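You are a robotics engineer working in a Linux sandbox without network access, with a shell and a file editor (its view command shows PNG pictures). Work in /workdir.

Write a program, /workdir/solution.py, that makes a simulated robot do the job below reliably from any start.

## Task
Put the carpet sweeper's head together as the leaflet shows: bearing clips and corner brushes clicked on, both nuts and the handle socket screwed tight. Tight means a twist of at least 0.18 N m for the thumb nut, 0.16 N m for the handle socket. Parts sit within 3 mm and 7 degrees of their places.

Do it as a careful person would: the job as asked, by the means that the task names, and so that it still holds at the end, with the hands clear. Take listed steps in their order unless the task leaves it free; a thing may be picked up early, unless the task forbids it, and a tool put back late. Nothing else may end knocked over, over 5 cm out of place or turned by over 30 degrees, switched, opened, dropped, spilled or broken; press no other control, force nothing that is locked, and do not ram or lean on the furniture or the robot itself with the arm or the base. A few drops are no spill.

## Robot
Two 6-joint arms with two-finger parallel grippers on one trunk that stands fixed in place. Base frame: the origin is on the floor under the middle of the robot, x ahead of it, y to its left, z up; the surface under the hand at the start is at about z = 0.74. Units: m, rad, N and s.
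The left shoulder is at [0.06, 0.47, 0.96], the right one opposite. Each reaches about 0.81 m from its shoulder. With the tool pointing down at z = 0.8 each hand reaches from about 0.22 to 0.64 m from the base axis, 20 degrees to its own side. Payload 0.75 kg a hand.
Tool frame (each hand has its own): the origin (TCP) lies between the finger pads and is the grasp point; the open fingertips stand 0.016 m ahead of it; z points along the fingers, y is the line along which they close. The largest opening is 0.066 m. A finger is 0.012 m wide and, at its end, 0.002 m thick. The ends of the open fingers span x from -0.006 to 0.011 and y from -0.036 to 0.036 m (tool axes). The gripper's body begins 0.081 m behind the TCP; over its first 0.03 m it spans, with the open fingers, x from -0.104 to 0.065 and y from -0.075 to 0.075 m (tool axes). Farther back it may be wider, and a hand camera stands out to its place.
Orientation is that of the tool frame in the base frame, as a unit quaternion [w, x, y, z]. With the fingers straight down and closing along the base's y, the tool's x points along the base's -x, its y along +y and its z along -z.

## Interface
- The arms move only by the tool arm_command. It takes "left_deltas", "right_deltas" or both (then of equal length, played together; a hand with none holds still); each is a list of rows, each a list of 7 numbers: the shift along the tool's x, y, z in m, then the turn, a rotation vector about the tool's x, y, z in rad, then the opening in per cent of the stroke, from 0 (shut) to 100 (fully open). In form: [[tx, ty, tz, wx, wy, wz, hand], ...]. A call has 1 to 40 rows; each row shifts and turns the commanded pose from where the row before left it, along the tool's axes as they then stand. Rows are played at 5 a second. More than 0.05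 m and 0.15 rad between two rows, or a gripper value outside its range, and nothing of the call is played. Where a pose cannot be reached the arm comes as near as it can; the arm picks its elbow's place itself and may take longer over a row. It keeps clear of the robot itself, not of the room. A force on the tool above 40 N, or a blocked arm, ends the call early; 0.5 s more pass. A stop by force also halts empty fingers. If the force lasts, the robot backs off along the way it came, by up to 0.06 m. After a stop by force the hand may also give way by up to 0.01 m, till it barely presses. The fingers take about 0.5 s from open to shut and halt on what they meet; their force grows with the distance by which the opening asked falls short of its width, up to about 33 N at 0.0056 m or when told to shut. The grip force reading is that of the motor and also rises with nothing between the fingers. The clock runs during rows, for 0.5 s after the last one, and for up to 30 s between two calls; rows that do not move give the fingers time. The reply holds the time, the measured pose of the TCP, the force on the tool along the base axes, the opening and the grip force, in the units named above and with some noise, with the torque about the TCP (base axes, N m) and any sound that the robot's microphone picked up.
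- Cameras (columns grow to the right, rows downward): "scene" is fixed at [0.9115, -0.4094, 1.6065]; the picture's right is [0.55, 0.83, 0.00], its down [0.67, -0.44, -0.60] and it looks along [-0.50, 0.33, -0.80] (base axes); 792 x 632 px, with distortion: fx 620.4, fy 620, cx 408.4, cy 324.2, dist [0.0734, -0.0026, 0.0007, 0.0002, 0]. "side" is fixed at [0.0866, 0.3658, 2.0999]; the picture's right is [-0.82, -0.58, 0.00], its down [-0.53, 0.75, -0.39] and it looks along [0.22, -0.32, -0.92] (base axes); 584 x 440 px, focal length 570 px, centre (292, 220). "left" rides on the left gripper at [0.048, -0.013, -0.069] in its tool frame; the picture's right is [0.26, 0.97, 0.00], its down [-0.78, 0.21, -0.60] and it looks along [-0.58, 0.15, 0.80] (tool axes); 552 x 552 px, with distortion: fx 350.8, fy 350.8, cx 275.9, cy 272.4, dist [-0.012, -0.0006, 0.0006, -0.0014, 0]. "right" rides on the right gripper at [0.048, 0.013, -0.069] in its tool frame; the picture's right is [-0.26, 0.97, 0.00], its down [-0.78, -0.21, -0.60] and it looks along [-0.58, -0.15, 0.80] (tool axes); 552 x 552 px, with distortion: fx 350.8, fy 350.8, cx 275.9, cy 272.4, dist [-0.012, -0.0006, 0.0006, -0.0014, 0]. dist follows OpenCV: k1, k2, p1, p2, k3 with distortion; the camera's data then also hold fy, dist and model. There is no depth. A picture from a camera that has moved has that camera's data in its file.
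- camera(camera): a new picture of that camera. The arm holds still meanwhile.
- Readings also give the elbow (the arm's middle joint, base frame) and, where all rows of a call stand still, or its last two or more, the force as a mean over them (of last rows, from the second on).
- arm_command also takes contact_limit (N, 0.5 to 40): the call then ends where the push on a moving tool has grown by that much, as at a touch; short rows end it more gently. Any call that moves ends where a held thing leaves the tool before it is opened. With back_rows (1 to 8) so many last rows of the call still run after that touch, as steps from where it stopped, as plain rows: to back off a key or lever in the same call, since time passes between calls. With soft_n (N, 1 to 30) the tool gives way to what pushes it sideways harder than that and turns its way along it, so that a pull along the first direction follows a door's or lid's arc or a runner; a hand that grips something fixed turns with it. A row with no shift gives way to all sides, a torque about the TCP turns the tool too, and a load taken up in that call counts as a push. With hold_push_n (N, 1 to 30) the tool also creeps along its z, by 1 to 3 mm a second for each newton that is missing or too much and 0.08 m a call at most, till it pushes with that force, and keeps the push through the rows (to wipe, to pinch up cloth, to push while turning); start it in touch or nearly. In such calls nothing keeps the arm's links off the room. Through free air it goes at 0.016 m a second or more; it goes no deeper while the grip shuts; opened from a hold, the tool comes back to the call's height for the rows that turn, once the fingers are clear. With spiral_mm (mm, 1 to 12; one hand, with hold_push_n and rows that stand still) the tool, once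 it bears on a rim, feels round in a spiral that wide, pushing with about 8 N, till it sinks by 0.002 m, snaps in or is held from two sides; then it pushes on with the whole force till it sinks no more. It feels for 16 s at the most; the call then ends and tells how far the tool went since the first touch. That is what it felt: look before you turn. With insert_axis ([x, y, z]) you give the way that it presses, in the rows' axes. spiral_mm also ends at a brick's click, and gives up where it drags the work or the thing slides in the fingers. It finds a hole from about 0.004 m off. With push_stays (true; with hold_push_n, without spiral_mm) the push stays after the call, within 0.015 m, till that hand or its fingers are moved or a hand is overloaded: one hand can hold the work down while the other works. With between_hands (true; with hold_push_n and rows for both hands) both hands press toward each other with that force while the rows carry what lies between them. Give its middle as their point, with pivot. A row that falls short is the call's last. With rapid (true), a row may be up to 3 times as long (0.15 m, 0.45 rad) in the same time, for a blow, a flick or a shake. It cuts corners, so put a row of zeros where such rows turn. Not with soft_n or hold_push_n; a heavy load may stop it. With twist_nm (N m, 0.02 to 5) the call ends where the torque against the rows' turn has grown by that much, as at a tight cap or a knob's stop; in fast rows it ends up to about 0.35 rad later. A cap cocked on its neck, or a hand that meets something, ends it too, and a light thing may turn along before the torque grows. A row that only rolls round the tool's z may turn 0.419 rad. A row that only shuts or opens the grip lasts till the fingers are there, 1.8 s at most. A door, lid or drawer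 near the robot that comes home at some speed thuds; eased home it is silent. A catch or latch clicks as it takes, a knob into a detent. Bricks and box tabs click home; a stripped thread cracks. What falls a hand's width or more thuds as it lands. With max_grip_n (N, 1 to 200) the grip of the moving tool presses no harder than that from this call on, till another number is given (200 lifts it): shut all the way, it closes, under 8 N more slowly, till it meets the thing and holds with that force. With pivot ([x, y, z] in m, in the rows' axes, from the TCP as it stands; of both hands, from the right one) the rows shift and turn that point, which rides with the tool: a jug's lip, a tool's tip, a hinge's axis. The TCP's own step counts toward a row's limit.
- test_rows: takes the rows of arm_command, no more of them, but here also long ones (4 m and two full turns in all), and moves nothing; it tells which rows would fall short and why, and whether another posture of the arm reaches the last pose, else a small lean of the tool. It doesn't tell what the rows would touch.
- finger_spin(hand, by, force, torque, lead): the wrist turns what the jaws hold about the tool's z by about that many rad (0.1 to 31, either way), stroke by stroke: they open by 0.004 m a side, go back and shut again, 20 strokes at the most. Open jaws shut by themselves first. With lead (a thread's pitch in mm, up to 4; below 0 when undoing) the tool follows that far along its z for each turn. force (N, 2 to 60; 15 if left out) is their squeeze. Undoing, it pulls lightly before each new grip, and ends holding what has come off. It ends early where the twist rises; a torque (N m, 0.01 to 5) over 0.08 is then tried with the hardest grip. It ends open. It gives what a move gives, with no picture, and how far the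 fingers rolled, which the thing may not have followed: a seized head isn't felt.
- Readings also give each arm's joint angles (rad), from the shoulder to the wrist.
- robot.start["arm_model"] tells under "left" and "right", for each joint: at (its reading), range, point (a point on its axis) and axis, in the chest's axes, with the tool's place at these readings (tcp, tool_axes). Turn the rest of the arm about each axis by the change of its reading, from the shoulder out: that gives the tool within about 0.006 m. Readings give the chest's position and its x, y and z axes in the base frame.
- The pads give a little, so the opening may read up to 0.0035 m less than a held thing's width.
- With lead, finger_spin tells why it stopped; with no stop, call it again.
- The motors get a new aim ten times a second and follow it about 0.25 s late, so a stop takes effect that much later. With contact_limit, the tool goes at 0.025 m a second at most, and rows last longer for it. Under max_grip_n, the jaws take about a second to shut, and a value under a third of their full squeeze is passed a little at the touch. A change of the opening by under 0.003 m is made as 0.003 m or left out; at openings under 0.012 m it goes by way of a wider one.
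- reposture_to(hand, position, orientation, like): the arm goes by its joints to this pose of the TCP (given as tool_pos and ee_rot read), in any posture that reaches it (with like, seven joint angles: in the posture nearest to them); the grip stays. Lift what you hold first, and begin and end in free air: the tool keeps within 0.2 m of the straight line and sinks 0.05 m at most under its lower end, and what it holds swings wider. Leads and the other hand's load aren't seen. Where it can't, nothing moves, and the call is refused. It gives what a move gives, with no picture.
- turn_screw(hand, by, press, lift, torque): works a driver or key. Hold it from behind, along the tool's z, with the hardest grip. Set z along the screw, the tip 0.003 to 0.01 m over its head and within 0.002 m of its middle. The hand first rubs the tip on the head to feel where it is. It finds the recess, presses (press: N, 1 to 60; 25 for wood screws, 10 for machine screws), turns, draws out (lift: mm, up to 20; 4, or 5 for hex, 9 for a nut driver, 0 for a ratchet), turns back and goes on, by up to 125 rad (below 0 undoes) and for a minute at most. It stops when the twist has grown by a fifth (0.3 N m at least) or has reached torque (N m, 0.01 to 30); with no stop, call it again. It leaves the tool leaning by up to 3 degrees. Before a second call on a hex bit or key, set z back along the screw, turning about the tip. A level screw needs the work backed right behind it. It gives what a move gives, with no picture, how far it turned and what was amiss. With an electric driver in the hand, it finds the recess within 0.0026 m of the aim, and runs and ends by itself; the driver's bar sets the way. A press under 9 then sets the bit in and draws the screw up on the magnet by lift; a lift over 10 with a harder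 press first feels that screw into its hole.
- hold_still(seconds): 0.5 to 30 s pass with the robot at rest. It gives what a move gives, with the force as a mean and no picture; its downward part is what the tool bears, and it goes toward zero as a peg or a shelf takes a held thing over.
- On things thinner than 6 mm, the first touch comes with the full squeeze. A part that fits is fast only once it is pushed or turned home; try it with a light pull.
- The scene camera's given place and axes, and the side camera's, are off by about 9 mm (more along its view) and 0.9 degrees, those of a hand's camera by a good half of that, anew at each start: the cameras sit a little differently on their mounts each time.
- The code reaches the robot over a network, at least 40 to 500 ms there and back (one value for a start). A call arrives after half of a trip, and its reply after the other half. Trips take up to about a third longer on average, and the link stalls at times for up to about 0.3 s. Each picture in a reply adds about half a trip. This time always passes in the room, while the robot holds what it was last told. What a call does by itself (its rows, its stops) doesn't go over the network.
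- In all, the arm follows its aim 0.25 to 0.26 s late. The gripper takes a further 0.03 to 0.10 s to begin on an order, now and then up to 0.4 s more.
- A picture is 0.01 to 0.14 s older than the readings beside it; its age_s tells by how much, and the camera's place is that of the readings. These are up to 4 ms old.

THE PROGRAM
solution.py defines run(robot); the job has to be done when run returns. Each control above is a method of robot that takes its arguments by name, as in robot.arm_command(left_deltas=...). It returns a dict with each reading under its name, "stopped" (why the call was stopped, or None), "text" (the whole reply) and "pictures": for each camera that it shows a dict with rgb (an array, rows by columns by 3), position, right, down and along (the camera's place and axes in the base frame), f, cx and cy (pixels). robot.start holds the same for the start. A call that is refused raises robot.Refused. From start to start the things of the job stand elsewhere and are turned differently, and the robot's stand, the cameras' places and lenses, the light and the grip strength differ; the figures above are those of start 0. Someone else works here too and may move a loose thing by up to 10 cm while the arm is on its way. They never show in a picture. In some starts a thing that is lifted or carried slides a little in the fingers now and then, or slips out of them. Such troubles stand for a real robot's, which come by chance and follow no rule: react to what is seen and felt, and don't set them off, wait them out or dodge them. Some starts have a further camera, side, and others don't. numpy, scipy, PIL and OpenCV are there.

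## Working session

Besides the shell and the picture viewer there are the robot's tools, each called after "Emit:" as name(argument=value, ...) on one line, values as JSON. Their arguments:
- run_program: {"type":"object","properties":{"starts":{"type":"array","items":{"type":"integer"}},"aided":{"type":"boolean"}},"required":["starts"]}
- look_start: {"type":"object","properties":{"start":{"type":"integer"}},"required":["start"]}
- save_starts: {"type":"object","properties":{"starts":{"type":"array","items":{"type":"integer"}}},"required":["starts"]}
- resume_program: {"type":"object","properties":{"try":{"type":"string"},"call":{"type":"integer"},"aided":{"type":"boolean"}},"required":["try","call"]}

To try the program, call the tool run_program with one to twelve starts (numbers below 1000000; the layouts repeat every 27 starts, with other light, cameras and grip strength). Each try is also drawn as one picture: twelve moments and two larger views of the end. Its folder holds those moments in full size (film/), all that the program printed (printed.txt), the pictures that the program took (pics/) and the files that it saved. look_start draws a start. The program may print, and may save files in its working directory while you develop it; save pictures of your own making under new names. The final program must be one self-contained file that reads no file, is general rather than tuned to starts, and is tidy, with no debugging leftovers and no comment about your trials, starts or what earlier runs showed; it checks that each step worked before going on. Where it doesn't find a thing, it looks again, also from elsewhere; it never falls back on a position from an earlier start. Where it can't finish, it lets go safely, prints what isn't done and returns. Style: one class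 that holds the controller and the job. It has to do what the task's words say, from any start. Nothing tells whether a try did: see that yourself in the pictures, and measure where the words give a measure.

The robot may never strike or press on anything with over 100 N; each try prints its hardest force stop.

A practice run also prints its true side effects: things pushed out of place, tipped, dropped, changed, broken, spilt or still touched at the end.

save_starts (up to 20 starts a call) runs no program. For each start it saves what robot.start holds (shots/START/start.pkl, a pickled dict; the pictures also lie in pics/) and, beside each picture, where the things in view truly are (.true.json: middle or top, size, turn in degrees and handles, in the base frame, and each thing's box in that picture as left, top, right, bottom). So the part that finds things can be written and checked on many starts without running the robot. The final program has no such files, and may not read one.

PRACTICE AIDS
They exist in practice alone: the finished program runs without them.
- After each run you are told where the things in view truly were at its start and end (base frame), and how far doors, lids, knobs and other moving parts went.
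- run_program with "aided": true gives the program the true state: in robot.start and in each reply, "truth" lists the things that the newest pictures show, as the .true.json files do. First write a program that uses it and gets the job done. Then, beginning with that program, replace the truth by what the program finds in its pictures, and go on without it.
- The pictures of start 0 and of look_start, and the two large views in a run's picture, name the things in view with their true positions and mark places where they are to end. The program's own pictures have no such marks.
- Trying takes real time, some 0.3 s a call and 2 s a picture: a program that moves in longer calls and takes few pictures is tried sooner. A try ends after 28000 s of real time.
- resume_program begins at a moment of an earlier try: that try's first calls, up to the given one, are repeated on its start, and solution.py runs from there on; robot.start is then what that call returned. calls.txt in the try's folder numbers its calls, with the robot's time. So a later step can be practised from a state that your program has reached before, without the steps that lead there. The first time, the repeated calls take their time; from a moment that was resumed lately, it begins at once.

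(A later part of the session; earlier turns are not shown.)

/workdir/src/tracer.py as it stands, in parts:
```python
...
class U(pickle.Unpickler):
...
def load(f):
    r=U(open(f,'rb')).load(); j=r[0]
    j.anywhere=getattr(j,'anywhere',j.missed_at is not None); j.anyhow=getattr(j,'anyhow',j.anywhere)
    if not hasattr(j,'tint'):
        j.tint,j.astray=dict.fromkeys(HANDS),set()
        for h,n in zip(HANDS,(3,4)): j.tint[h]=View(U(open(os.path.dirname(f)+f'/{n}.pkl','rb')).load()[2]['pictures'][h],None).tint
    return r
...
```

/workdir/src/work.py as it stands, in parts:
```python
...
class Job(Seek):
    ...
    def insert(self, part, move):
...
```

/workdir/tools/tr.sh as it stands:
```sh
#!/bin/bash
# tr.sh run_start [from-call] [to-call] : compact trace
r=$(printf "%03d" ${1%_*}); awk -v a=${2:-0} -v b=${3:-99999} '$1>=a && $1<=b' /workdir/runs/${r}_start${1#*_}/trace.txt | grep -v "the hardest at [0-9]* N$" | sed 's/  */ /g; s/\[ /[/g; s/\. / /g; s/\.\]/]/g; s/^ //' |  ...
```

Emit:
run_program(starts=[220,221,222,223,224,225,226,227,228,240], aided=true)

```text
start 220: the program ran to its end; ended at 1910 s after 1164 calls; force stops 0; side effects: none; picture: runs/042_start220/film.png
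truly, at the start (base frame, m): brush roller middle [0.67, -0.285, 0.773], turned 0.0 degrees; sweeper wheel middle [0.579, -0.195, 0.773], turned 0.0 degrees; sweeper wheel middle [0.579, -0.253, 0.773], turned 0.0 degrees; fluff pan middle [0.46, 0.403, 0.771], turned 83.0 degrees; brush comb middle [0.465, 0.185, 0.771], turned -90.0 degrees; sweeper wheel middle [0.579, -0.311, 0.773], turned 0.0 degrees; sweeper wheel middle [0.579, -0.369, 0.773], turned 0.0 degrees; fluff pan middle [0.396, 0.356, 0.771], turned 87.0 degrees; brush comb middle [0.405, 0.185, 0.771], turned -90.0 degrees; sweeper hood middle [0.62, 0.325, 0.772], turned -90.0 degrees; handle yoke middle [0.465, -0.035, 0.775], turned 0.0 degrees; bearing clip middle [0.524, -0.143, 0.752], turned 12.0 degrees; corner brush middle [0.389, -0.191, 0.759], turned -169.0 degrees; thumb nut middle [0.361, -0.014, 0.749], turned -30.0 degrees; bearing clip middle [0.701, -0.137, 0.752], turned 133.0 degrees; corner brush middle [0.456, -0.358, 0.759], turned -178.0 degrees
truly, at the end (base frame, m): brush roller middle [0.616, 0.03, 0.775], turned -1.0 degrees; sweeper wheel middle [0.649, 0.116, 0.775], turned 0.0 degrees; sweeper wheel middle [0.585, 0.116, 0.775], turned 0.0 degrees; fluff pan middle [0.565, 0.033, 0.783], turned 89.0 degrees; brush comb middle [0.642, 0.03, 0.785], turned 89.0 degrees; sweeper wheel middle [0.647, -0.054, 0.775], turned -1.0 degrees; sweeper wheel middle [0.583, -0.054, 0.775], turned -1.0 degrees; fluff pan middle [0.668, 0.032, 0.783], turned 89.0 degrees; brush comb middle [0.59, 0.031, 0.785], turned -91.0 degrees; sweeper hood middle [0.616, 0.031, 0.799], turned -91.0 degrees; handle yoke middle [0.616, 0.03, 0.841], turned 89.0 degrees; bearing clip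 middle [0.615, -0.04, 0.79], turned 89.0 degrees; corner brush middle [0.538, 0.159, 0.774], turned -3.0 degrees; thumb nut middle [0.536, 0.033, 0.839], turned 33.0 degrees; bearing clip middle [0.617, 0.103, 0.79], turned -91.0 degrees; corner brush middle [0.534, -0.094, 0.774], turned -44.0 degrees
Setback: stopped in row 8 (right hand): the held thing left the tool; the commanded pose is now the measured one.
Setback: the nut was missed.

start 221: the program ran to its end; ended at 1601 s after 1042 calls; force stops 0; side effects: none; picture: runs/042_start221/film.png
truly, at the start (base frame, m): brush roller middle [0.62, -0.335, 0.773], turned 0.0 degrees; sweeper wheel middle [0.529, -0.245, 0.773], turned 0.0 degrees; sweeper wheel middle [0.529, -0.303, 0.773], turned 0.0 degrees; fluff pan middle [0.309, 0.149, 0.769], turned -92.0 degrees; brush comb middle [0.415, 0.135, 0.771], turned -90.0 degrees; sweeper wheel middle [0.529, -0.361, 0.773], turned 0.0 degrees; sweeper wheel middle [0.529, -0.419, 0.773], turned 0.0 degrees; fluff pan middle [0.352, 0.315, 0.771], turned -90.0 degrees; brush comb middle [0.355, 0.135, 0.771], turned -90.0 degrees; sweeper hood middle [0.587, 0.321, 0.772], turned -174.0 degrees; handle yoke middle [0.415, -0.085, 0.775], turned 0.0 degrees; bearing clip middle [0.409, -0.209, 0.752], turned 33.0 degrees; corner brush middle [0.362, -0.227, 0.759], turned -111.0 degrees; thumb nut middle [0.424, 0.035, 0.755], turned -90.0 degrees; bearing clip middle [0.59, -0.216, 0.752], turned -69.0 degrees; corner brush middle [0.336, -0.15, 0.759], turned -157.0 degrees
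truly, at the end (base frame, m): brush roller middle [0.561, -0.028, 0.775], turned 0.0 degrees; sweeper wheel middle [0.593, 0.058, 0.775], turned -1.0 degrees; sweeper wheel middle [0.53, 0.058, 0.775], turned -1.0 degrees; fluff pan middle [0.611, -0.028, 0.783], turned -90.0 degrees; brush comb middle [0.587, -0.028, 0.785], turned -90.0 degrees; fluff pan middle [0.509, -0.027, 0.783], turned 90.0 degrees; brush comb middle [0.534, -0.027, 0.785], turned -90.0 degrees; sweeper hood middle [0.56, -0.027, 0.799], turned 89.0 degrees; handle yoke middle [0.56, -0.027, 0.841], turned 90.0 degrees; bearing clip middle [0.56, -0.098, 0.79], turned 90.0 degrees; corner brush middle [0.482, 0.101, 0.774], turned -87.0 degrees; thumb nut middle [0.641, -0.027, 0.839], turned -24.0 degrees; bearing clip middle [0.562, 0.045, 0.79], turned 90.0 degrees; corner brush middle [0.48, -0.153, 0.774], turned -83.0 degrees; thumb nut middle [0.481, -0.026, 0.839], turned 37.0 degrees; handle socket middle [0.56, -0.027, 0.884], turned -124.0 degrees
Setback: stopped in row 6 (right hand): the held thing left the tool; the commanded pose is now the measured one.
Setback: the nut was missed.
Setback: the nut was missed.

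start 222: the program ran to its end; ended at 1482 s after 1038 calls; force stops 0; side effects: none; picture: runs/042_start222/film.png
truly, at the start (base frame, m): brush roller middle [0.62, -0.385, 0.773], turned 0.0 degrees; sweeper wheel middle [0.53, -0.295, 0.773], turned 0.0 degrees; sweeper wheel middle [0.53, -0.353, 0.773], turned 0.0 degrees; fluff pan middle [0.422, 0.265, 0.771], turned -90.0 degrees; brush comb middle [0.415, 0.085, 0.771], turned -90.0 degrees; sweeper wheel middle [0.53, -0.411, 0.773], turned 0.0 degrees; sweeper wheel middle [0.53, -0.469, 0.773], turned 0.0 degrees; fluff pan middle [0.352, 0.265, 0.771], turned -90.0 degrees; brush comb middle [0.355, 0.085, 0.771], turned -90.0 degrees; sweeper hood middle [0.57, 0.225, 0.772], turned -90.0 degrees; handle yoke middle [0.415, -0.135, 0.775], turned 0.0 degrees; bearing clip middle [0.531, -0.245, 0.752], turned -123.0 degrees; corner brush middle [0.348, -0.297, 0.759], turned 4.0 degrees; thumb nut middle [0.311, -0.005, 0.749], turned -16.0 degrees; bearing clip middle [0.403, -0.258, 0.752], turned 137.0 degrees; corner brush middle [0.311, -0.418, 0.756], turned -120.0 degrees
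truly, at the end (base frame, m): brush roller middle [0.56, -0.079, 0.775], turned 0.0 degrees; sweeper wheel middle [0.593, 0.006, 0.775], turned -1.0 degrees; sweeper wheel middle [0.529, 0.007, 0.775], turned -1.0 degrees; fluff pan middle [0.612, -0.079, 0.783], turned -91.0 degrees; brush comb middle [0.586, -0.079, 0.785], turned -91.0 degrees; sweeper wheel middle [0.591, -0.164, 0.775], turned 0.0 degrees; fluff pan middle [0.508, -0.078, 0.783], turned 90.0 degrees; brush comb middle [0.534, -0.079, 0.785], turned -91.0 degrees; sweeper hood middle [0.559, -0.078, 0.799], turned 90.0 degrees; handle yoke middle [0.559, -0.078, 0.841], turned 90.0 degrees; bearing clip middle [0.559, -0.15, 0.79], turned 90.0 degrees; corner brush middle [0.481, 0.049, 0.774], turned -47.0 degrees; thumb nut middle [0.48, -0.078, 0.839], turned -20.0 degrees; bearing clip middle [0.561, -0.007, 0.79], turned 90.0 degrees; corner brush middle [0.479, -0.205, 0.774], turned -79.0 degrees; thumb nut middle [0.64, -0.079, 0.839], turned -73.0 degrees

start 223: the program ran to its end; ended at 1802 s after 1209 calls; force stops 0; side effects: none; picture: runs/042_start223/film.png
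truly, at the start (base frame, m): brush roller middle [0.67, -0.285, 0.773], turned 0.0 degrees; sweeper wheel middle [0.579, -0.195, 0.773], turned 0.0 degrees; sweeper wheel middle [0.579, -0.253, 0.773], turned 0.0 degrees; fluff pan middle [0.472, 0.365, 0.771], turned -90.0 degrees; brush comb middle [0.465, 0.185, 0.771], turned -90.0 degrees; sweeper wheel middle [0.579, -0.311, 0.773], turned 0.0 degrees; sweeper wheel middle [0.579, -0.369, 0.773], turned 0.0 degrees; fluff pan middle [0.402, 0.365, 0.771], turned -90.0 degrees; brush comb middle [0.405, 0.185, 0.771], turned -90.0 degrees; sweeper hood middle [0.686, 0.376, 0.771], turned 90.0 degrees; handle yoke middle [0.465, -0.035, 0.775], turned 0.0 degrees; bearing clip middle [0.521, -0.265, 0.752], turned -59.0 degrees; corner brush middle [0.414, -0.386, 0.759], turned -91.0 degrees; thumb nut middle [0.489, 0.085, 0.755], turned -81.0 degrees; bearing clip middle [0.527, -0.228, 0.752], turned -87.0 degrees; corner brush middle [0.405, -0.274, 0.759], turned 12.0 degrees
truly, at the end (base frame, m): brush roller middle [0.609, 0.025, 0.775], turned 0.0 degrees; sweeper wheel middle [0.641, 0.109, 0.775], turned -1.0 degrees; sweeper wheel middle [0.577, 0.11, 0.775], turned 0.0 degrees; fluff pan middle [0.66, 0.024, 0.783], turned -90.0 degrees; brush comb middle [0.636, 0.024, 0.785], turned 90.0 degrees; sweeper wheel middle [0.64, -0.061, 0.775], turned 0.0 degrees; sweeper wheel middle [0.576, -0.06, 0.775], turned -1.0 degrees; fluff pan middle [0.555, 0.024, 0.783], turned -90.0 degrees; brush comb middle [0.583, 0.025, 0.785], turned 90.0 degrees; sweeper hood middle [0.608, 0.024, 0.799], turned 90.0 degrees; handle yoke middle [0.608, 0.024, 0.841], turned 90.0 degrees; bearing clip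 middle [0.608, -0.047, 0.79], turned 90.0 degrees; corner brush middle [0.528, -0.102, 0.774], turned -18.0 degrees; thumb nut middle [0.689, 0.024, 0.839], turned 103.0 degrees; bearing clip middle [0.609, 0.096, 0.79], turned -90.0 degrees; corner brush middle [0.529, 0.152, 0.774], turned -43.0 degrees
Setback: stopped in row 6 (right hand): the held thing left the tool; the commanded pose is now the measured one.

start 224: the program ran to its end; ended at 1522 s after 1045 calls; force stops 0; side effects: none; picture: runs/042_start224/film.png
truly, at the start (base frame, m): brush roller middle [0.62, -0.385, 0.773], turned 0.0 degrees; sweeper wheel middle [0.53, -0.295, 0.773], turned 0.0 degrees; sweeper wheel middle [0.53, -0.353, 0.773], turned 0.0 degrees; fluff pan middle [0.422, 0.265, 0.771], turned -90.0 degrees; brush comb middle [0.415, 0.085, 0.771], turned -90.0 degrees; sweeper wheel middle [0.53, -0.411, 0.773], turned 0.0 degrees; sweeper wheel middle [0.53, -0.469, 0.773], turned 0.0 degrees; fluff pan middle [0.362, 0.279, 0.771], turned 92.0 degrees; brush comb middle [0.355, 0.085, 0.771], turned -90.0 degrees; sweeper hood middle [0.57, 0.225, 0.772], turned -90.0 degrees; handle yoke middle [0.415, -0.135, 0.775], turned 0.0 degrees; bearing clip middle [0.463, -0.272, 0.752], turned 163.0 degrees; corner brush middle [0.348, -0.296, 0.759], turned -58.0 degrees; thumb nut middle [0.303, 0.245, 0.747], turned -55.0 degrees; bearing clip middle [0.571, -0.245, 0.752], turned 138.0 degrees; corner brush middle [0.442, -0.482, 0.759], turned 142.0 degrees
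truly, at the end (base frame, m): brush roller middle [0.559, -0.075, 0.775], turned -1.0 degrees; sweeper wheel middle [0.592, 0.01, 0.775], turned -1.0 degrees; sweeper wheel middle [0.527, 0.01, 0.775], turned 0.0 degrees; fluff pan middle [0.609, -0.076, 0.783], turned -91.0 degrees; brush comb middle [0.585, -0.075, 0.785], turned -91.0 degrees; sweeper wheel middle [0.59, -0.16, 0.775], turned 0.0 degrees; sweeper wheel middle [0.526, -0.159, 0.775], turned 0.0 degrees; fluff pan middle [0.508, -0.073, 0.783], turned -91.0 degrees; brush comb middle [0.533, -0.074, 0.785], turned -91.0 degrees; sweeper hood middle [0.559, -0.075, 0.799], turned -91.0 degrees; handle yoke middle [0.558, -0.075, 0.841], turned 89.0 degrees; bearing clip middle [0.56, -0.003, 0.79], turned 90.0 degrees; corner brush middle [0.48, 0.053, 0.774], turned -77.0 degrees; thumb nut middle [0.639, -0.076, 0.839], turned 44.0 degrees; bearing clip middle [0.558, -0.146, 0.79], turned 89.0 degrees; corner brush middle [0.478, -0.201, 0.774], turned -115.0 degrees
Setback: the roller does not sit right.

start 225: the program ran to its end; ended at 835 s after 471 calls; force stops 0; side effects: sweep board is still touched; picture: runs/042_start225/film.png
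truly, at the start (base frame, m): brush roller middle [0.57, -0.285, 0.773], turned 0.0 degrees; sweeper wheel middle [0.48, -0.195, 0.773], turned 0.0 degrees; sweeper wheel middle [0.48, -0.253, 0.773], turned 0.0 degrees; fluff pan middle [0.358, 0.397, 0.771], turned 87.0 degrees; brush comb middle [0.365, 0.185, 0.771], turned -90.0 degrees; sweeper wheel middle [0.48, -0.311, 0.773], turned 0.0 degrees; sweeper wheel middle [0.48, -0.369, 0.773], turned 0.0 degrees; fluff pan middle [0.302, 0.365, 0.771], turned -90.0 degrees; brush comb middle [0.305, 0.185, 0.771], turned -90.0 degrees; sweeper hood middle [0.52, 0.325, 0.772], turned -90.0 degrees; handle yoke middle [0.365, -0.035, 0.775], turned 0.0 degrees; bearing clip middle [0.362, -0.17, 0.752], turned 162.0 degrees; corner brush middle [0.299, -0.317, 0.759], turned 26.0 degrees; thumb nut middle [0.309, 0.08, 0.755], turned -75.0 degrees; bearing clip middle [0.562, -0.156, 0.752], turned -23.0 degrees; corner brush middle [0.278, -0.167, 0.759], turned -96.0 degrees
truly, at the end (base frame, m): brush roller middle [0.421, -0.486, 0.768], turned 174.0 degrees; sweeper wheel middle [0.39, -0.367, 0.773], turned -5.0 degrees; sweeper wheel middle [0.384, -0.425, 0.773], turned 175.0 degrees; fluff pan middle [0.318, 0.244, 0.771], turned 84.0 degrees; brush comb middle [0.348, 0.054, 0.752], turned -106.0 degrees; sweeper wheel middle [0.378, -0.492, 0.786], turned -81.0 degrees; sweeper wheel middle [0.709, -0.598, 0.755], turned 94.0 degrees; fluff pan middle [0.26, 0.217, 0.771], turned -94.0 degrees; brush comb middle [0.263, 0.049, 0.763], turned -99.0 degrees; sweeper hood middle [0.486, 0.148, 0.772], turned -94.0 degrees; handle yoke middle [0.325, -0.206, 0.769], turned -6.0 degrees; bearing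 clip middle [0.257, -0.315, 0.752], turned 104.0 degrees; corner brush middle [0.293, -0.443, 0.76], turned 170.0 degrees; thumb nut middle [0.38, -0.292, 0.761], turned -117.0 degrees; bearing clip middle [0.467, -0.327, 0.752], turned -66.0 degrees; corner brush middle [0.29, -0.413, 0.76], turned -180.0 degrees
Setback: the nut is not where it was.
Setback: the left hand is not where it seemed.
Setback: the left hand is not where it seemed.
Setback: the left camera does not find the board.
Setback: the left hand is not where it seemed.
Setback: the roller is not where it was.
Setback: the left hand is not where it seemed.
Setback: the left hand is not where it seemed.
Setback: no way to bring the roller to its seat.
Setback: the left hand is not where it seemed.
Setback: the left hand is not where it seemed.
Setback: the left hand is not where it seemed.
Setback: the left hand is not where it seemed.

start 226: the program ran to its end; ended at 1934 s after 1100 calls; force stops 0; side effects: none; picture: runs/042_start226/film.png
truly, at the start (base frame, m): brush roller middle [0.62, -0.285, 0.773], turned 0.0 degrees; sweeper wheel middle [0.529, -0.195, 0.773], turned 0.0 degrees; sweeper wheel middle [0.529, -0.253, 0.773], turned 0.0 degrees; fluff pan middle [0.422, 0.365, 0.771], turned -90.0 degrees; brush comb middle [0.415, 0.185, 0.771], turned -90.0 degrees; sweeper wheel middle [0.529, -0.311, 0.773], turned 0.0 degrees; sweeper wheel middle [0.529, -0.369, 0.773], turned 0.0 degrees; fluff pan middle [0.352, 0.365, 0.771], turned -90.0 degrees; brush comb middle [0.355, 0.185, 0.771], turned -90.0 degrees; sweeper hood middle [0.576, 0.269, 0.772], turned 3.0 degrees; handle yoke middle [0.416, 0.009, 0.775], turned -3.0 degrees; bearing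 clip middle [0.448, -0.166, 0.752], turned -172.0 degrees; corner brush middle [0.35, -0.182, 0.759], turned 48.0 degrees; thumb nut middle [0.326, 0.055, 0.755], turned -31.0 degrees; bearing clip middle [0.461, -0.22, 0.752], turned -141.0 degrees; corner brush middle [0.374, -0.275, 0.759], turned 127.0 degrees
truly, at the end (base frame, m): brush roller middle [0.555, 0.023, 0.775], turned 0.0 degrees; sweeper wheel middle [0.588, 0.107, 0.775], turned -1.0 degrees; sweeper wheel middle [0.523, 0.107, 0.775], turned 0.0 degrees; fluff pan middle [0.606, 0.022, 0.783], turned -90.0 degrees; brush comb middle [0.582, 0.022, 0.785], turned 90.0 degrees; sweeper wheel middle [0.587, -0.063, 0.775], turned 0.0 degrees; sweeper wheel middle [0.524, -0.063, 0.775], turned 0.0 degrees; fluff pan middle [0.505, 0.023, 0.783], turned -90.0 degrees; brush comb middle [0.529, 0.023, 0.785], turned -90.0 degrees; sweeper hood middle [0.557, 0.022, 0.799], turned 90.0 degrees; handle yoke middle [0.555, 0.022, 0.841], turned 90.0 degrees; bearing clip middle [0.555, -0.049, 0.79], turned 90.0 degrees; corner brush middle [0.476, 0.15, 0.774], turned -171.0 degrees; thumb nut middle [0.636, 0.022, 0.839], turned 9.0 degrees; bearing clip middle [0.556, 0.094, 0.79], turned -90.0 degrees; corner brush middle [0.475, -0.104, 0.774], turned 170.0 degrees
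Setback: the nut was missed.

start 227: the program ran to its end; ended at 1956 s after 1198 calls; force stops 0; side effects: none; picture: runs/042_start227/film.png
truly, at the start (base frame, m): brush roller middle [0.62, -0.385, 0.773], turned 0.0 degrees; sweeper wheel middle [0.529, -0.295, 0.773], turned 0.0 degrees; sweeper wheel middle [0.529, -0.353, 0.773], turned 0.0 degrees; fluff pan middle [0.422, 0.265, 0.771], turned -90.0 degrees; brush comb middle [0.415, 0.085, 0.771], turned -90.0 degrees; sweeper wheel middle [0.529, -0.411, 0.773], turned 0.0 degrees; sweeper wheel middle [0.529, -0.469, 0.773], turned 0.0 degrees; fluff pan middle [0.352, 0.265, 0.771], turned -90.0 degrees; brush comb middle [0.355, 0.085, 0.771], turned -90.0 degrees; sweeper hood middle [0.57, 0.225, 0.772], turned -90.0 degrees; handle yoke middle [0.415, -0.135, 0.775], turned 0.0 degrees; bearing clip middle [0.596, -0.271, 0.752], turned 71.0 degrees; corner brush middle [0.312, -0.397, 0.757], turned -50.0 degrees; thumb nut middle [0.346, -0.119, 0.755], turned -59.0 degrees; bearing clip middle [0.423, -0.315, 0.752], turned 121.0 degrees; corner brush middle [0.416, -0.513, 0.759], turned 174.0 degrees
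truly, at the end (base frame, m): brush roller middle [0.557, -0.074, 0.775], turned 0.0 degrees; sweeper wheel middle [0.59, 0.01, 0.775], turned -1.0 degrees; sweeper wheel middle [0.526, 0.01, 0.775], turned 0.0 degrees; fluff pan middle [0.609, -0.075, 0.783], turned 90.0 degrees; brush comb middle [0.585, -0.075, 0.785], turned -90.0 degrees; sweeper wheel middle [0.588, -0.16, 0.775], turned 0.0 degrees; sweeper wheel middle [0.525, -0.16, 0.775], turned 0.0 degrees; fluff pan middle [0.506, -0.075, 0.783], turned -90.0 degrees; brush comb middle [0.532, -0.075, 0.785], turned -90.0 degrees; sweeper hood middle [0.557, -0.074, 0.799], turned -91.0 degrees; handle yoke middle [0.557, -0.075, 0.841], turned 89.0 degrees; bearing clip middle [0.557, -0.146, 0.79], turned 90.0 degrees; corner brush middle [0.478, 0.053, 0.774], turned 55.0 degrees; thumb nut middle [0.477, -0.074, 0.839], turned 85.0 degrees; bearing clip middle [0.558, -0.003, 0.79], turned 90.0 degrees; corner brush middle [0.477, -0.201, 0.774], turned -120.0 degrees
Setback: the nut was missed.

start 228: the program ran to its end; ended at 1704 s after 1063 calls; force stops 0; side effects: none; picture: runs/042_start228/film.png
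truly, at the start (base frame, m): brush roller middle [0.62, -0.335, 0.773], turned 0.0 degrees; sweeper wheel middle [0.53, -0.245, 0.773], turned 0.0 degrees; sweeper wheel middle [0.53, -0.303, 0.773], turned 0.0 degrees; fluff pan middle [0.422, 0.315, 0.771], turned -90.0 degrees; brush comb middle [0.415, 0.135, 0.771], turned -90.0 degrees; sweeper wheel middle [0.53, -0.361, 0.773], turned 0.0 degrees; sweeper wheel middle [0.53, -0.419, 0.773], turned 0.0 degrees; fluff pan middle [0.327, 0.346, 0.771], turned 97.0 degrees; brush comb middle [0.355, 0.135, 0.771], turned -90.0 degrees; sweeper hood middle [0.573, 0.317, 0.772], turned 9.0 degrees; handle yoke middle [0.415, -0.085, 0.775], turned 0.0 degrees; bearing clip middle [0.409, -0.208, 0.752], turned -137.0 degrees; corner brush middle [0.343, -0.426, 0.759], turned -116.0 degrees; thumb nut middle [0.344, -0.022, 0.755], turned 158.0 degrees; bearing clip middle [0.472, -0.315, 0.752], turned 1.0 degrees; corner brush middle [0.327, -0.222, 0.759], turned -39.0 degrees
truly, at the end (base frame, m): brush roller middle [0.561, -0.026, 0.775], turned -1.0 degrees; sweeper wheel middle [0.593, 0.059, 0.775], turned -1.0 degrees; sweeper wheel middle [0.529, 0.06, 0.775], turned -1.0 degrees; fluff pan middle [0.51, -0.025, 0.783], turned -91.0 degrees; brush comb middle [0.588, -0.025, 0.785], turned -90.0 degrees; sweeper wheel middle [0.592, -0.111, 0.775], turned -1.0 degrees; sweeper wheel middle [0.528, -0.11, 0.775], turned -1.0 degrees; fluff pan middle [0.612, -0.026, 0.783], turned 89.0 degrees; brush comb middle [0.534, -0.025, 0.785], turned -90.0 degrees; sweeper hood middle [0.561, -0.026, 0.799], turned -90.0 degrees; handle yoke middle [0.561, -0.026, 0.841], turned 90.0 degrees; bearing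 clip middle [0.562, 0.046, 0.79], turned 90.0 degrees; corner brush middle [0.482, 0.102, 0.774], turned -40.0 degrees; thumb nut middle [0.481, -0.025, 0.839], turned -103.0 degrees; bearing clip middle [0.56, -0.097, 0.79], turned 90.0 degrees; corner brush middle [0.479, -0.152, 0.774], turned -73.0 degrees

start 240: the program ran to its end; ended at 2008 s after 1035 calls; force stops 0; side effects: none; picture: runs/042_start240/film.png
truly, at the start (base frame, m): brush roller middle [0.67, -0.335, 0.773], turned 0.0 degrees; sweeper wheel middle [0.58, -0.245, 0.773], turned 0.0 degrees; sweeper wheel middle [0.58, -0.303, 0.773], turned 0.0 degrees; fluff pan middle [0.472, 0.315, 0.771], turned -90.0 degrees; brush comb middle [0.465, 0.135, 0.771], turned -90.0 degrees; sweeper wheel middle [0.58, -0.361, 0.773], turned 0.0 degrees; sweeper wheel middle [0.58, -0.419, 0.773], turned 0.0 degrees; fluff pan middle [0.402, 0.315, 0.771], turned -90.0 degrees; brush comb middle [0.405, 0.135, 0.771], turned -90.0 degrees; sweeper hood middle [0.62, 0.275, 0.772], turned -90.0 degrees; handle yoke middle [0.464, -0.066, 0.775], turned -1.0 degrees; bearing clip middle [0.511, -0.218, 0.752], turned -145.0 degrees; corner brush middle [0.405, -0.222, 0.759], turned 123.0 degrees; thumb nut middle [0.403, 0.029, 0.755], turned -176.0 degrees; bearing clip middle [0.453, -0.275, 0.752], turned 73.0 degrees; corner brush middle [0.418, -0.381, 0.759], turned -37.0 degrees
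truly, at the end (base frame, m): brush roller middle [0.607, -0.024, 0.775], turned 0.0 degrees; sweeper wheel middle [0.639, 0.061, 0.775], turned 0.0 degrees; sweeper wheel middle [0.575, 0.062, 0.775], turned 0.0 degrees; fluff pan middle [0.659, -0.023, 0.783], turned 90.0 degrees; brush comb middle [0.634, -0.023, 0.785], turned -90.0 degrees; sweeper wheel middle [0.639, -0.108, 0.775], turned 0.0 degrees; sweeper wheel middle [0.575, -0.108, 0.775], turned 0.0 degrees; fluff pan middle [0.554, -0.024, 0.783], turned -90.0 degrees; brush comb middle [0.58, -0.023, 0.785], turned -90.0 degrees; sweeper hood middle [0.607, -0.024, 0.799], turned 90.0 degrees; handle yoke middle [0.607, -0.024, 0.841], turned -90.0 degrees; bearing clip middle [0.608, 0.048, 0.79], turned 91.0 degrees; corner brush middle [0.528, 0.104, 0.774], turned 93.0 degrees; thumb nut middle [0.527, -0.023, 0.839], turned -9.0 degrees; bearing clip middle [0.607, -0.095, 0.79], turned 90.0 degrees; corner brush middle [0.527, -0.15, 0.774], turned 39.0 degrees
```

```bash
cd /workdir; ls runs | tail -12; for d in runs/042_*; do cp $d/trace.txt keep/$(basename $d).txt; done; W=220 tools/tr.sh 42_225 0 175
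```

```text
041_start218
041_start219
042_start220
042_start221
042_start222
042_start223
042_start224
042_start225
042_start226
042_start227
042_start228
042_start240
3 2 find_board right True cpu 1.9
4 2 find_board left True cpu 2.0
4 2 seek
8 12 see r S0.64 b0.58 f0.69 
8 12 stock cpu 2.5 clip[-148 -195 4]:1.61 roller[60 -310 25]:1.48 brush[-211 -342 11]:1.39 clip[52 -181 4]:1.38 wheel[-30 -220 25]:1.28 yoke[-145 -60 27]:1.22 wheel[-30 -278 25]:1.20
8 12 adopt roller [60 -310 25] 0.0007
8 12 adopt wheel [-30 -220 25] 0.0007
8 12 adopt wheel [-30 -278 25] 0.0007
8 12 examine clip [-148 -195 4]
11 18 see r S0.69 b0.70 f0.65 
11 18 adopt clip [-148 -195 4] 0.0020
11 18 examine brush [-211 -342 11]
14 22 see r S0.64 b0.68 f0.61 
14 22 adopt brush [-211 -342 11] 0.0020
14 22 examine clip [52 -181 4]
17 27 see r S0.71 b0.74 f0.68 
17 27 adopt clip [52 -181 4] 0.0020
17 27 examine yoke [-145 -60 27]
20 31 see r S0.59 b0.53 f0.63 clip:0.42 wheel:0.45
20 31 adopt yoke [-146 -61 22] 0.0020
23 36 see r S0.70 b0.67 f0.70 
23 36 stock cpu 1.2 wheel[-30 -394 25]:1.00 wheel[-30 -336 25]:1.00
23 36 adopt wheel [-30 -394 25] 0.0007
23 36 adopt wheel [-30 -336 25] 0.0007
26 42 see r S0.64 b0.64 f0.64 wheel:0.43
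26 42 stock cpu 1.7 nut[-229 -68 7]:1.63 nut[-201 54 7]:1.55 brush[-232 -192 11]:1.35 socket[-205 -120 40]:1.19
26 42 examine nut [-229 -68 7]
29 47 see r S0.61 b0.66 f0.64 yoke:0.30
29 47 adopt nut [-230 -68 8] 0.0020
29 47 examine nut [-201 54 7]
33 56 see l S0.59 b0.59 f0.68 yoke:0.37
33 56 adopt nut [-202 55 8] 0.0020
33 56 examine brush [-232 -192 11]
37 65 see r S0.62 b0.70 f0.62 yoke:0.24
37 65 adopt brush [-233 -192 12] 0.0020
37 65 examine socket [-205 -120 40]
40 68 see r S0.61 b0.53 f0.67 
43 73 see r S0.50 b0.65 f0.66 yoke:0.31
43 73 adopt socket [-205 -120 40] 0.0020
46 78 see r S0.65 b0.73 f0.60 yoke:0.40
46 78 stock cpu 0.2
49 83 see r S0.63 b0.67 f0.00 wheel:0.44
49 83 stock cpu 0.2
52 87 see r S0.64 b0.67 f0.58 yoke:0.27
52 87 stock cpu 0.2
55 92 see r S0.62 b0.68 f0.62 yoke:0.32
55 92 stock cpu 0.2
59 104 see l S0.59 b0.56 f0.62 
59 104 stock cpu 0.5 comb[-145 160 23]:1.56 hood[10 300 24]:1.16 comb[-205 160 23]:1.15
59 104 adopt comb [-145 160 23] 0.0007
59 104 adopt comb [-205 160 23] 0.0007
59 104 examine hood [10 300 24]
62 108 see l S0.58 b0.48 f0.68 
62 108 adopt hood [9 300 24] 0.0020
65 112 see r S0.73 b0.74 f0.00 
65 112 stock cpu 0.2
68 115 see l S0.71 b0.72 f0.70 
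68 115 stock cpu 0.9 pan[-153 372 22]:1.64 pan[-208 340 22]:1.58
68 115 examine pan [-153 372 22]
71 120 see l S0.71 b0.75 f0.67 
71 120 adopt pan [-152 372 22] 0.0020
71 120 examine pan [-208 340 22]
74 124 see l S0.67 b0.60 f0.62 comb:0.34
74 124 adopt pan [-208 340 22] 0.0020
74 124 == step 1 call 74
74 124 tidy
74 124 plan socket@[-204 -120 40]t0 r>[-130 -386 40] lean 0 0 goal tilt 0 cpu 1.3
74 124 pick socket@[-204 -120 40]t0 r>[-130 -386 40]
77 131 see r S0.64 b0.68 f0.68 socket s0.72 [-204.9 -119.7 40.1] t0 yoke:0.44
78 134 shift r miss [0.1 0.2 0.5] F [-0 2 3] w40.0 
79 134 see r S0.65 b0.68 f0.65 socket s0.70 [-205.1 -119.8 40.1] t0 yoke:0.39
80 136 shift r miss [0.2 -0.7 -0.3] F [1 2 4] w40.0 
81 136 see r S0.63 b0.72 f0.65 socket s0.70 [-205.2 -119.8 40.2] t0 yoke:0.23 nut:0.11
82 137 grip r 0.0 -> 23.4
83 139 shift r miss [-0 0.4 0.6] F [-0 -1 -6] w23.4 
83 139 put socket@[-205 -120 66]t0 r>[-130 -386 40]
86 143 see r S0.66 b0.67 f0.00 socket s0.64 [-131.4 -386.5 65.4] t1 in hand [0 0.3 22 ]
87 145 shift r miss [-0.6 -0.9 -0.5] F [-6 -2 2] w23.4 
88 145 see r S0.67 b0.68 f0.00 socket s0.60 [-130.6 -387.2 44.9] t0 in hand [0.1 0.3 22 ]
89 146 shift r miss [0.5 -0.6 1.1] F [-1 -1 9] w23.4 
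89 146 release socket@[-130 -387 41]t0 r>[-130 -386 40]
90 148 grip r 34.4 -> 34.6
91 150 shift r miss [1.2 0.9 0.9] F [0 0 -6] w34.6 
92 150 see r S0.62 b0.66 f0.00 socket s0.69 [-129.9 -386.4 40.3] t0
92 150 plan brush@[-211 -342 11]t0 r>[-122 -314 11] lean 0 0 goal tilt 0 cpu 1.9
92 150 pick brush@[-211 -342 11]t0 r>[-122 -314 11]
95 157 see r S0.64 b0.72 f0.68 brush s0.75 [-210.9 -342 11 ] t0 wheel:0.42 yoke:0.30
96 159 shift r miss [-0.8 0.2 -0.1] F [1 1 5] w34.6 
97 159 see r S0.61 b0.70 f0.56 brush s0.75 [-211 -342.1 11 ] t0 yoke:0.28
98 161 shift r miss [-0.8 -0.1 -0.8] F [0 0 3] w34.6 
99 161 see r S0.56 b0.68 f0.43 brush s0.69 [-210.8 -342 11 ] t0 wheel:0.34 yoke:0.21
100 162 grip r 0.0 -> 16.6
101 164 shift r miss [0.7 0.3 0.8] F [-2 0 -6] w16.6 
101 164 put brush@[-211 -341 37]t0 r>[-122 -314 11]
104 168 see r S0.59 b0.56 f0.00 brush s0.60 [-122.5 -313.4 35.4] t3 in hand [2.6 0 14.8]
105 169 shift r miss [-0.1 0 -0.4] F [2 -1 2] w16.6 
106 169 see r S0.60 b0.53 f0.00 brush s0.59 [-122.1 -314 15.4] t0 in hand [2.5 -0 15 ]
107 171 shift r miss [0 0.2 0.5] F [1 0 7] w16.6 
107 171 release brush@[-122 -314 11]t0 r>[-122 -314 11]
108 172 grip r 28.0 -> 27.8
109 175 shift r miss [1.4 0.1 0.5] F [0 -0 -6] w27.8 
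110 175 see r S0.61 b0.58 f0.00 brush s0.68 [-122.2 -314 11 ] t0
110 175 plan brush@[-232 -192 11]t0 r>[-106 -250 11] lean 0 0 goal tilt 0 cpu 1.7
110 175 pick brush@[-232 -192 11]t0 r>[-106 -250 11]
113 183 find_board right False cpu 1.2
113 183 see r S0.48 b0.58 f0.00 brush s0.68 [-232.2 -191.6 11 ] t0 yoke:0.25 nut:0.05
114 187 shift r miss [-1 -1.5 -0.5] F [0 -1 3] w33.6 
115 187 see r S0.60 b0.57 f0.00 brush s0.56 [-232.2 -191.7 11 ] t0
116 188 shift r miss [0.6 0.5 -0 ] F [-2 -2 3] w33.6 
117 188 see r S0.61 b0.63 f0.00 brush s0.63 [-232.3 -191.5 11 ] t0
118 190 grip r 0.0 -> 16.6
119 192 shift r miss [0.5 0.9 0.8] F [-1 -0 -6] w16.6 
119 192 put brush@[-231 -190 37]t0 r>[-106 -250 11]
122 198 see r S0.59 b0.60 f0.00 brush s0.59 [-106.5 -250.8 35.4] t3 in hand [3.2 -0 15.6]
123 200 shift r miss [0.2 -0.3 -1.5] F [2 0 4] w16.6 
124 200 see r S0.57 b0.60 f0.00 brush s0.61 [-105.7 -250.3 14.1] t1 in hand [3.1 -0.1 15.9]
125 202 shift r miss [-0.1 -1.1 0.2] F [3 1 6] w16.6 
125 202 release brush@[-106 -251 11]t0 r>[-106 -250 11]
126 203 grip r 28.0 -> 27.8
127 205 shift r miss [0.2 0.5 1 ] F [-1 -1 -6] w27.8 
128 205 see r S0.59 b0.54 f0.00 brush s0.65 [-106.4 -250.6 11 ] t0 wheel:0.39
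128 205 plan nut@[-229 -68 7]t0 r>[-18 -162 7] lean 0 0 goal tilt 0 cpu 0.8
128 205 pick nut@[-229 -68 7]t0 r>[-18 -162 7]
131 213 find_board right True cpu 1.3
131 213 see r S0.47 b0.76 f0.00 nut s0.01 [-229.1 -68 7.1] t0
131 213 TROUBLE the nut is not where it was
131 213 withdraw
133 216 seek
136 220 see r S0.69 b0.68 f0.71 wheel:0.44
136 220 stock cpu 0.4 nut[-188 -14 7]:1.65
136 220 examine nut [-188 -14 7]
140 232 see l S0.59 b0.69 f0.66 yoke:0.39
140 232 adopt nut [-189 -14 8] 0.0020
140 232 tidy
140 232 plan nut@[-188 -14 7]t0 r>[-90 -186 7] lean 0 0 goal tilt 0 cpu 0.9
140 232 pick nut@[-188 -14 7]t0 r>[-90 -186 7]
144 243 see r S0.70 b0.76 f0.79 nut s0.69 [-188.3 -14 7.1] t0
145 246 shift r miss [1 -0.5 0.1] F [1 1 3] w31.7 
146 246 see r S0.68 b0.74 f0.00 nut s0.62 [-188.3 -14 7.1] t0
147 247 shift r miss [0.3 0.2 0.5] F [1 0 3] w31.7 
148 247 see r S0.67 b0.71 f0.00 nut s0.61 [-188.3 -14 7.1] t0
149 248 grip r 0.0 -> 25.9
150 250 shift r miss [0.1 1 0.7] F [-0 -0 -5] w25.9 
150 250 put nut@[-188 -13 33]t0 r>[-90 -186 7]
153 256 see r S0.59 b0.65 f0.55 nut s0.70 [-91.9 -186.7 31.2] t2 in hand [0.4 -0 13.5] wheel:0.33 yoke:0.41
154 258 shift r miss [0.2 -0.7 -0.4] F [3 1 3] w25.9 
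155 258 see r S0.57 b0.66 f0.41 nut s0.71 [-89.9 -186.5 11.6] t0 in hand [0.4 -0 13.4] yoke:0.39
156 260 shift r miss [-0.8 -1 0.9] F [-3 -4 9] w25.9 
156 260 release nut@[-91 -187 8]t0 r>[-90 -186 7]
157 261 grip r 36.0 -> 35.8
158 263 shift r miss [0.4 1.4 2.3] F [2 2 -4] w35.8 
159 263 see r S0.59 b0.67 f0.50 nut s0.70 [-90.3 -187.2 7.2] t0 wheel:0.41 yoke:0.37
159 263 plan nut@[-201 55 7]t0 r>[-18 -162 7] lean 15 15 goal tilt 0 cpu 0.8
159 263 pick nut@[-201 55 7]t0 r>[-18 -162 7]
162 268 see r S0.64 b0.63 f0.64 nut s0.77 [-201.2 54.5 7.3] t0 yoke:0.26
163 271 shift r miss [-0.2 -0.3 1 ] F [0 -0 2] w41.9 
164 271 see r S0.62 b0.62 f0.72 nut s0.73 [-201.2 54.5 7.3] t0 yoke:0.21
165 272 shift r miss [0.6 -0.8 -0.3] F [1 1 3] w41.9 
166 272 see r S0.61 b0.56 f0.00 nut s0.68 [-201.2 54.5 7.3] t0 pan:0.45 yoke:0.24
167 274 shift r miss [-0.2 -0.6 -0.4] F [-6 -11 2] w41.9 
168 274 see r S0.62 b0.59 f0.00 nut s0.72 [-201.3 54.5 7.3] t0 yoke:0.24
169 276 grip r 0.0 -> 25.0
170 277 shift r miss [-0.1 0.6 1.9] F [2 3 -6] w25.0 
170 277 put nut@[-203 56 34]t1 r>[-18 -162 7]
173 282 see r S0.63 b0.70 f0.63 nut s0.73 [-16.2 -161.6 34.3] t0 in hand [-0.1 -0.1 13.8]
174 284 shift r miss [-0.1 -0.7 -0.7] F [0 2 3] w25.0 
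175 284 see r S0.64 b0.68 f0.53 nut s0.77 [-18.4 -162.6 11.3] t0 in hand [0.1 -0.1 13.7]
```

```bash
cd /workdir; W=200 tools/tr.sh 42_225 176 300
```

```text
176 286 shift r miss [-0.2 0.1 1.1] F [-8 -7 5] w25.0 
176 286 release nut@[-18 -162 8]t0 r>[-18 -162 7]
177 287 grip r 36.0 -> 35.8
178 289 shift r miss [0.1 1.5 1.7] F [0 -0 -5] w35.8 
179 289 see r S0.65 b0.70 f0.60 nut s0.75 [-18.1 -162.2 7.3] t0
179 289 == step 2 call 179
182 293 see r S0.61 b0.60 f0.00 nut s0.00 [-18.1 -162.2 7.3] t0
183 295 shift r miss [-0.5 -0.6 -0.6] F [0 1 3] w41.0 
184 295 see r S0.60 b0.58 f0.00 nut s0.00 [-18.1 -162.2 7.3] t0
185 297 shift r miss [-0.9 -0.5 -0.3] F [1 0 3] w41.0 
186 297 see r S0.59 b0.59 f0.00 nut s0.00 [-18.1 -162.1 7.3] t0
187 298 grip r 0.0 -> 30.7
188 302 !! arm_command heard: thud, thud, thud, thud
190 303 find_board left False cpu 1.8
190 303 see l UNPLACED S0.27 b0.59 f0.00 nut s0.00 [-18.1 -162.1 7.3] t0 pan:0.20 pan:0.41 comb:0.02 comb:0.17 hood:0.08
190 303 withdraw
192 307 grip r 38.7 -> 38.7
193 309 shift r miss [3.2 1.5 2.8] F [4 2 -5] w38.7 
195 312 shift l miss [0 0.1 0.2] F [-1 1 -5] w33.9 
199 321 find_board left True cpu 2.1
199 321 seek
203 330 find_board right False cpu 1.9
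203 330 see r S0.44 b0.48 f0.00 nut s0.00 [-18.1 -162.1 7.3] t0 wheel:0.08 wheel:0.14
204 334 shift r miss [-0.7 -0.5 0.3] F [1 2 4] w41.9 
205 334 find_board right False cpu 1.9
205 334 see r S0.45 b0.50 f0.00 nut s0.00 [-18.1 -162.1 7.3] t0 wheel:0.01 wheel:0.12
206 338 shift r miss [-0.9 0 -0.7] F [-1 -0 3] w41.9 
207 338 find_board right False cpu 1.8
207 338 see r S0.47 b0.56 f0.00 nut s0.00 [-18.1 -162.1 7.3] t0 wheel:0.10
208 342 grip r 0.0 -> 30.7
211 346 find_board left False cpu 1.8
211 346 see l UNPLACED S0.33 b0.56 f0.00 nut s0.00 [-18.1 -162.1 7.3] t0 pan:0.18 pan:0.23 comb:0.17 comb:0.18
211 346 withdraw
213 350 grip r 38.7 -> 38.7
214 352 shift r miss [0.9 0.5 1.9] F [2 0 -5] w38.7 
216 355 shift l miss [-0.4 0.2 -0.2] F [-1 2 -6] w33.9 
220 363 find_board left False cpu 2.3
220 363 withdraw
225 370 find_board left True cpu 2.1
225 370 seek
229 379 find_board right False cpu 1.9
229 379 see r S0.45 b0.51 f0.00 nut s0.00 [-18.1 -162.1 7.2] t0 wheel:0.10 wheel:0.09
230 383 shift r miss [-1 -1 -1.3] F [-0 -0 3] w41.9 
231 383 find_board right False cpu 1.8
231 383 see r S0.45 b0.52 f0.00 nut s0.00 [-18.1 -162.1 7.2] t0 wheel:0.02 wheel:0.11
232 387 shift r miss [0.5 1 1.2] F [1 1 3] w41.9 
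233 387 find_board right False cpu 1.7
233 387 see r S0.49 b0.58 f0.00 nut s0.00 [-18.1 -162.1 7.2] t0 wheel:0.10
234 390 grip r 0.0 -> 30.7
237 395 find_board left False cpu 1.7
237 395 see l UNPLACED S0.35 b0.58 f0.00 nut s0.00 [-18.1 -162.1 7.2] t0 pan:0.26 pan:0.42 comb:0.15 comb:0.16
237 395 withdraw
239 399 grip r 38.7 -> 38.7
240 401 shift r miss [1.5 0.9 0.6] F [-1 -0 -6] w38.7 
242 404 shift l miss [-0.4 0.1 0.3] F [-1 1 -5] w33.9 
246 412 find_board left True cpu 2.5
246 412 seek
250 422 find_board right False cpu 2.1
250 422 see r S0.48 b0.49 f0.00 nut s0.00 [-18.1 -162.1 7.2] t0 wheel:0.09 wheel:0.10
251 426 shift r miss [0.3 -0.5 -0.6] F [2 1 2] w41.9 
252 426 find_board right False cpu 2.1
252 426 see r S0.45 b0.51 f0.00 nut s0.00 [-18.1 -162.1 7.2] t0 wheel:0.02 wheel:0.08
253 430 shift r miss [-1 -0.5 -0.5] F [0 -1 4] w41.9 
254 430 find_board right False cpu 2.1
254 430 see r S0.46 b0.55 f0.00 nut s0.00 [-18.1 -162.1 7.2] t0 wheel:0.11
255 434 grip r 0.0 -> 30.7
258 438 find_board left False cpu 1.9
258 438 see l S0.46 b0.36 f0.00 nut s0.00 [-18.1 -162.1 7.2] t0 pan:0.20 pan:0.25 comb:0.17 comb:0.12
259 442 shift l miss [-0.9 1.2 -1.1] F [-0 -0 4] w33.9 
260 442 find_board left False cpu 1.8
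260 442 see l UNPLACED S0.29 b0.36 f0.00 nut s0.00 [-18.1 -162.1 7.2] t0 pan:0.14 pan:0.25 comb:0.10 comb:0.18
261 446 shift l miss [0.1 0.7 6.7] F [-5 4 21] w34.9 
262 446 find_board left False cpu 1.5
262 446 see l UNPLACED S0.37 b0.36 f0.00 nut s0.00 [-18.1 -162.1 7.2] t0 pan:0.29 comb:0.20 comb:0.20 hood:0.13
263 449 grip l 0.0 -> 12.5
268 459 grip r 41.0 -> 40.6
269 460 grip l 34.0 -> 34.2
270 463 shift r miss [0.4 0 0.8] F [0 0 -7] w40.6 
271 463 find_board right False cpu 2.2
271 463 see r S0.44 b0.47 f0.00 nut s0.00 [-18.1 -162.1 7.2] t0 wheel:0.10 wheel:0.13
272 468 shift l miss [-0.3 0.5 1 ] F [-1 1 -5] w34.2 
273 468 find_board left False cpu 1.8
273 468 see l UNPLACED S0.32 b0.47 f0.00 nut s0.00 [-18.1 -162.1 7.2] t0 pan:0.27 pan:0.38 comb:0.15 comb:0.15
273 468 == step 3 call 273
273 468 install roller [0 0 28]
273 468 plan roller@[60 -310 25]t0 r>[-0 0 27]SEAT lean 0 0 goal tilt 0 cpu 0.0
273 468 insert roller@[60 -310 25]t0 r>[-0 0 27]SEAT
273 468 pick roller@[60 -310 25]t0 r>[-0 0 27]SEAT
276 475 find_board right False cpu 2.5
276 475 see r S0.47 b0.71 f0.37 roller s0.09 [59.6 -310.2 24.8] t0 clip:0.17 wheel:0.39 wheel:0.19
276 475 TROUBLE the roller is not where it was
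276 475 withdraw
282 488 find_board left True cpu 2.5
282 488 seek
286 498 find_board right False cpu 2.4
286 498 see r S0.50 b0.61 f0.68 clip:0.11 wheel:0.18 wheel:0.15 nut:0.40
286 498 stock cpu 0.5 roller[12 -335 20]:1.32
286 498 examine roller [12 -335 20]
289 504 find_board right False cpu 2.0
289 504 see r S0.47 b0.65 f0.00 clip:0.00 clip:0.22 wheel:0.22 wheel:0.13 brush:0.03 nut:0.00
292 512 find_board right False cpu 2.4
292 512 see r S0.41 b0.61 f0.33 clip:0.04 clip:0.14 wheel:0.17 wheel:0.10 comb:0.07 brush:0.23 brush:0.06 yoke:0.13 nut:0.01 nut:0.30 socket:0.11
292 512 adopt roller [13 -334 21] 0.0050
295 520 find_board right False cpu 2.1
295 520 see r S0.45 b0.72 f0.00 roller s0.77 [12.2 -334.7 19.8] t0 clip:0.03 wheel:0.10 wheel:0.14 brush:0.18 brush:0.04 nut:0.06 socket:0.08
295 520 install roller [0 0 28]
295 520 plan roller@[12 -335 20]t0 NONE cpu 0.1
295 520 clear_way roller@[12 -335 20]t0 [0 0 28]
295 520 plan roller@[12 -335 20]t0 NONE cpu 0.1
295 520 plan roller@[12 -335 20]t0 r>[-0 0 27]SEAT lean 0 0 goal tilt 0 cpu 0.0
295 520 plan wheel@[-30 -336 25]t0 r>[-30 -336 25] lean 0 0 goal tilt 0 cpu 0.0
295 520 plan roller@[12 -335 20]t0 NONE cpu 0.1
295 520 plan roller@[12 -335 20]t0 NONE cpu 0.1
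295 520 plan roller@[12 -335 20]t0 NONE cpu 0.1
295 520 plan roller@[12 -335 20]t0 NONE cpu 0.1
295 520 plan roller@[12 -335 20]t0 NONE cpu 0.1
295 520 plan roller@[12 -335 20]t0 NONE cpu 0.1
295 520 plan roller@[12 -335 20]t0 NONE cpu 0.1
295 520 plan roller@[12 -335 20]t0 NONE cpu 0.1
295 520 plan roller@[12 -335 20]t0 NONE cpu 0.1
295 520 plan roller@[12 -335 20]t0 NONE cpu 0.1
295 520 plan roller@[12 -335 20]t0 NONE cpu 0.1
295 520 plan roller@[12 -335 20]t0 NONE cpu 0.1
295 520 plan roller@[12 -335 20]t0 NONE cpu 0.1
295 520 plan roller@[12 -335 20]t0 NONE cpu 0.1
295 520 plan roller@[12 -335 20]t0 NONE cpu 0.1
295 520 plan roller@[12 -335 20]t0 NONE cpu 0.1
298 531 see r S0.51 b0.58 f0.00 roller s0.74 [12.3 -334.7 19.9] t0 wheel:0.10 wheel:0.12
299 533 shift r miss [-0.6 0.9 -0.3] F [1 -0 4] w40.6 
300 533 see r S0.53 b0.61 f0.00 roller s0.62 [12.3 -334.7 20 ] t0 wheel:0.09 wheel:0.11
```

```bash
cd /workdir; sed -n 180,194p runs/042_start225/calls.txt | cut -c1-400; ls runs/042_start225 runs/042_start225/film; python - <<'E'
import sys; sys.path.insert(0,'src')
from tracer import *
for n in (179,182,186,190,199,203):
    j,h,pic,truth=U(open(f'runs/042_start225/snap/{n}.pkl','rb')).load()
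    print(n,h,pic['time'],pic['right_tool_pos'],pic['left_tool_pos'],pic['right_force'],pic['right_width'],'board',inv(j.base.T)[:3,3].round(3).tolist())
    for x in truth: print('    ',x['name'],x['centre'],x.get('yaw'))
E
```

```text
180 292.2 s arm_command
181 293.1 s reposture_to
182 293.1 s camera
183 295.1 s arm_command
184 295.2 s camera
185 297.1 s arm_command
186 297.2 s camera
187 298.4 s arm_command
188 302.1 s arm_command
189 302.9 s reposture_to
190 303.0 s camera
191 306.0 s reposture_to
192 307.0 s arm_command
193 309.4 s arm_command
194 310.2 s reposture_to
runs/042_start225:
calls.txt
film
film.png
mech.pkl
pics
printed.txt
snap
solution.py
trace.txt

runs/042_start225/film:
00_0s.png
01_31s.png
02_67s.png
03_91s.png
04_139s.png
05_182s.png
06_271s.png
07_338s.png
08_474s.png
09_603s.png
10_786s.png
11_835s.pngTraceback (most recent call last):
  File "<stdin>", line 5, in <module>
KeyError: 'time'
```

```bash
cd /workdir; python tools/snap.py -n 3 -s 500 42_225:182,186,190,199,203,207
```

```text
(no output)
```

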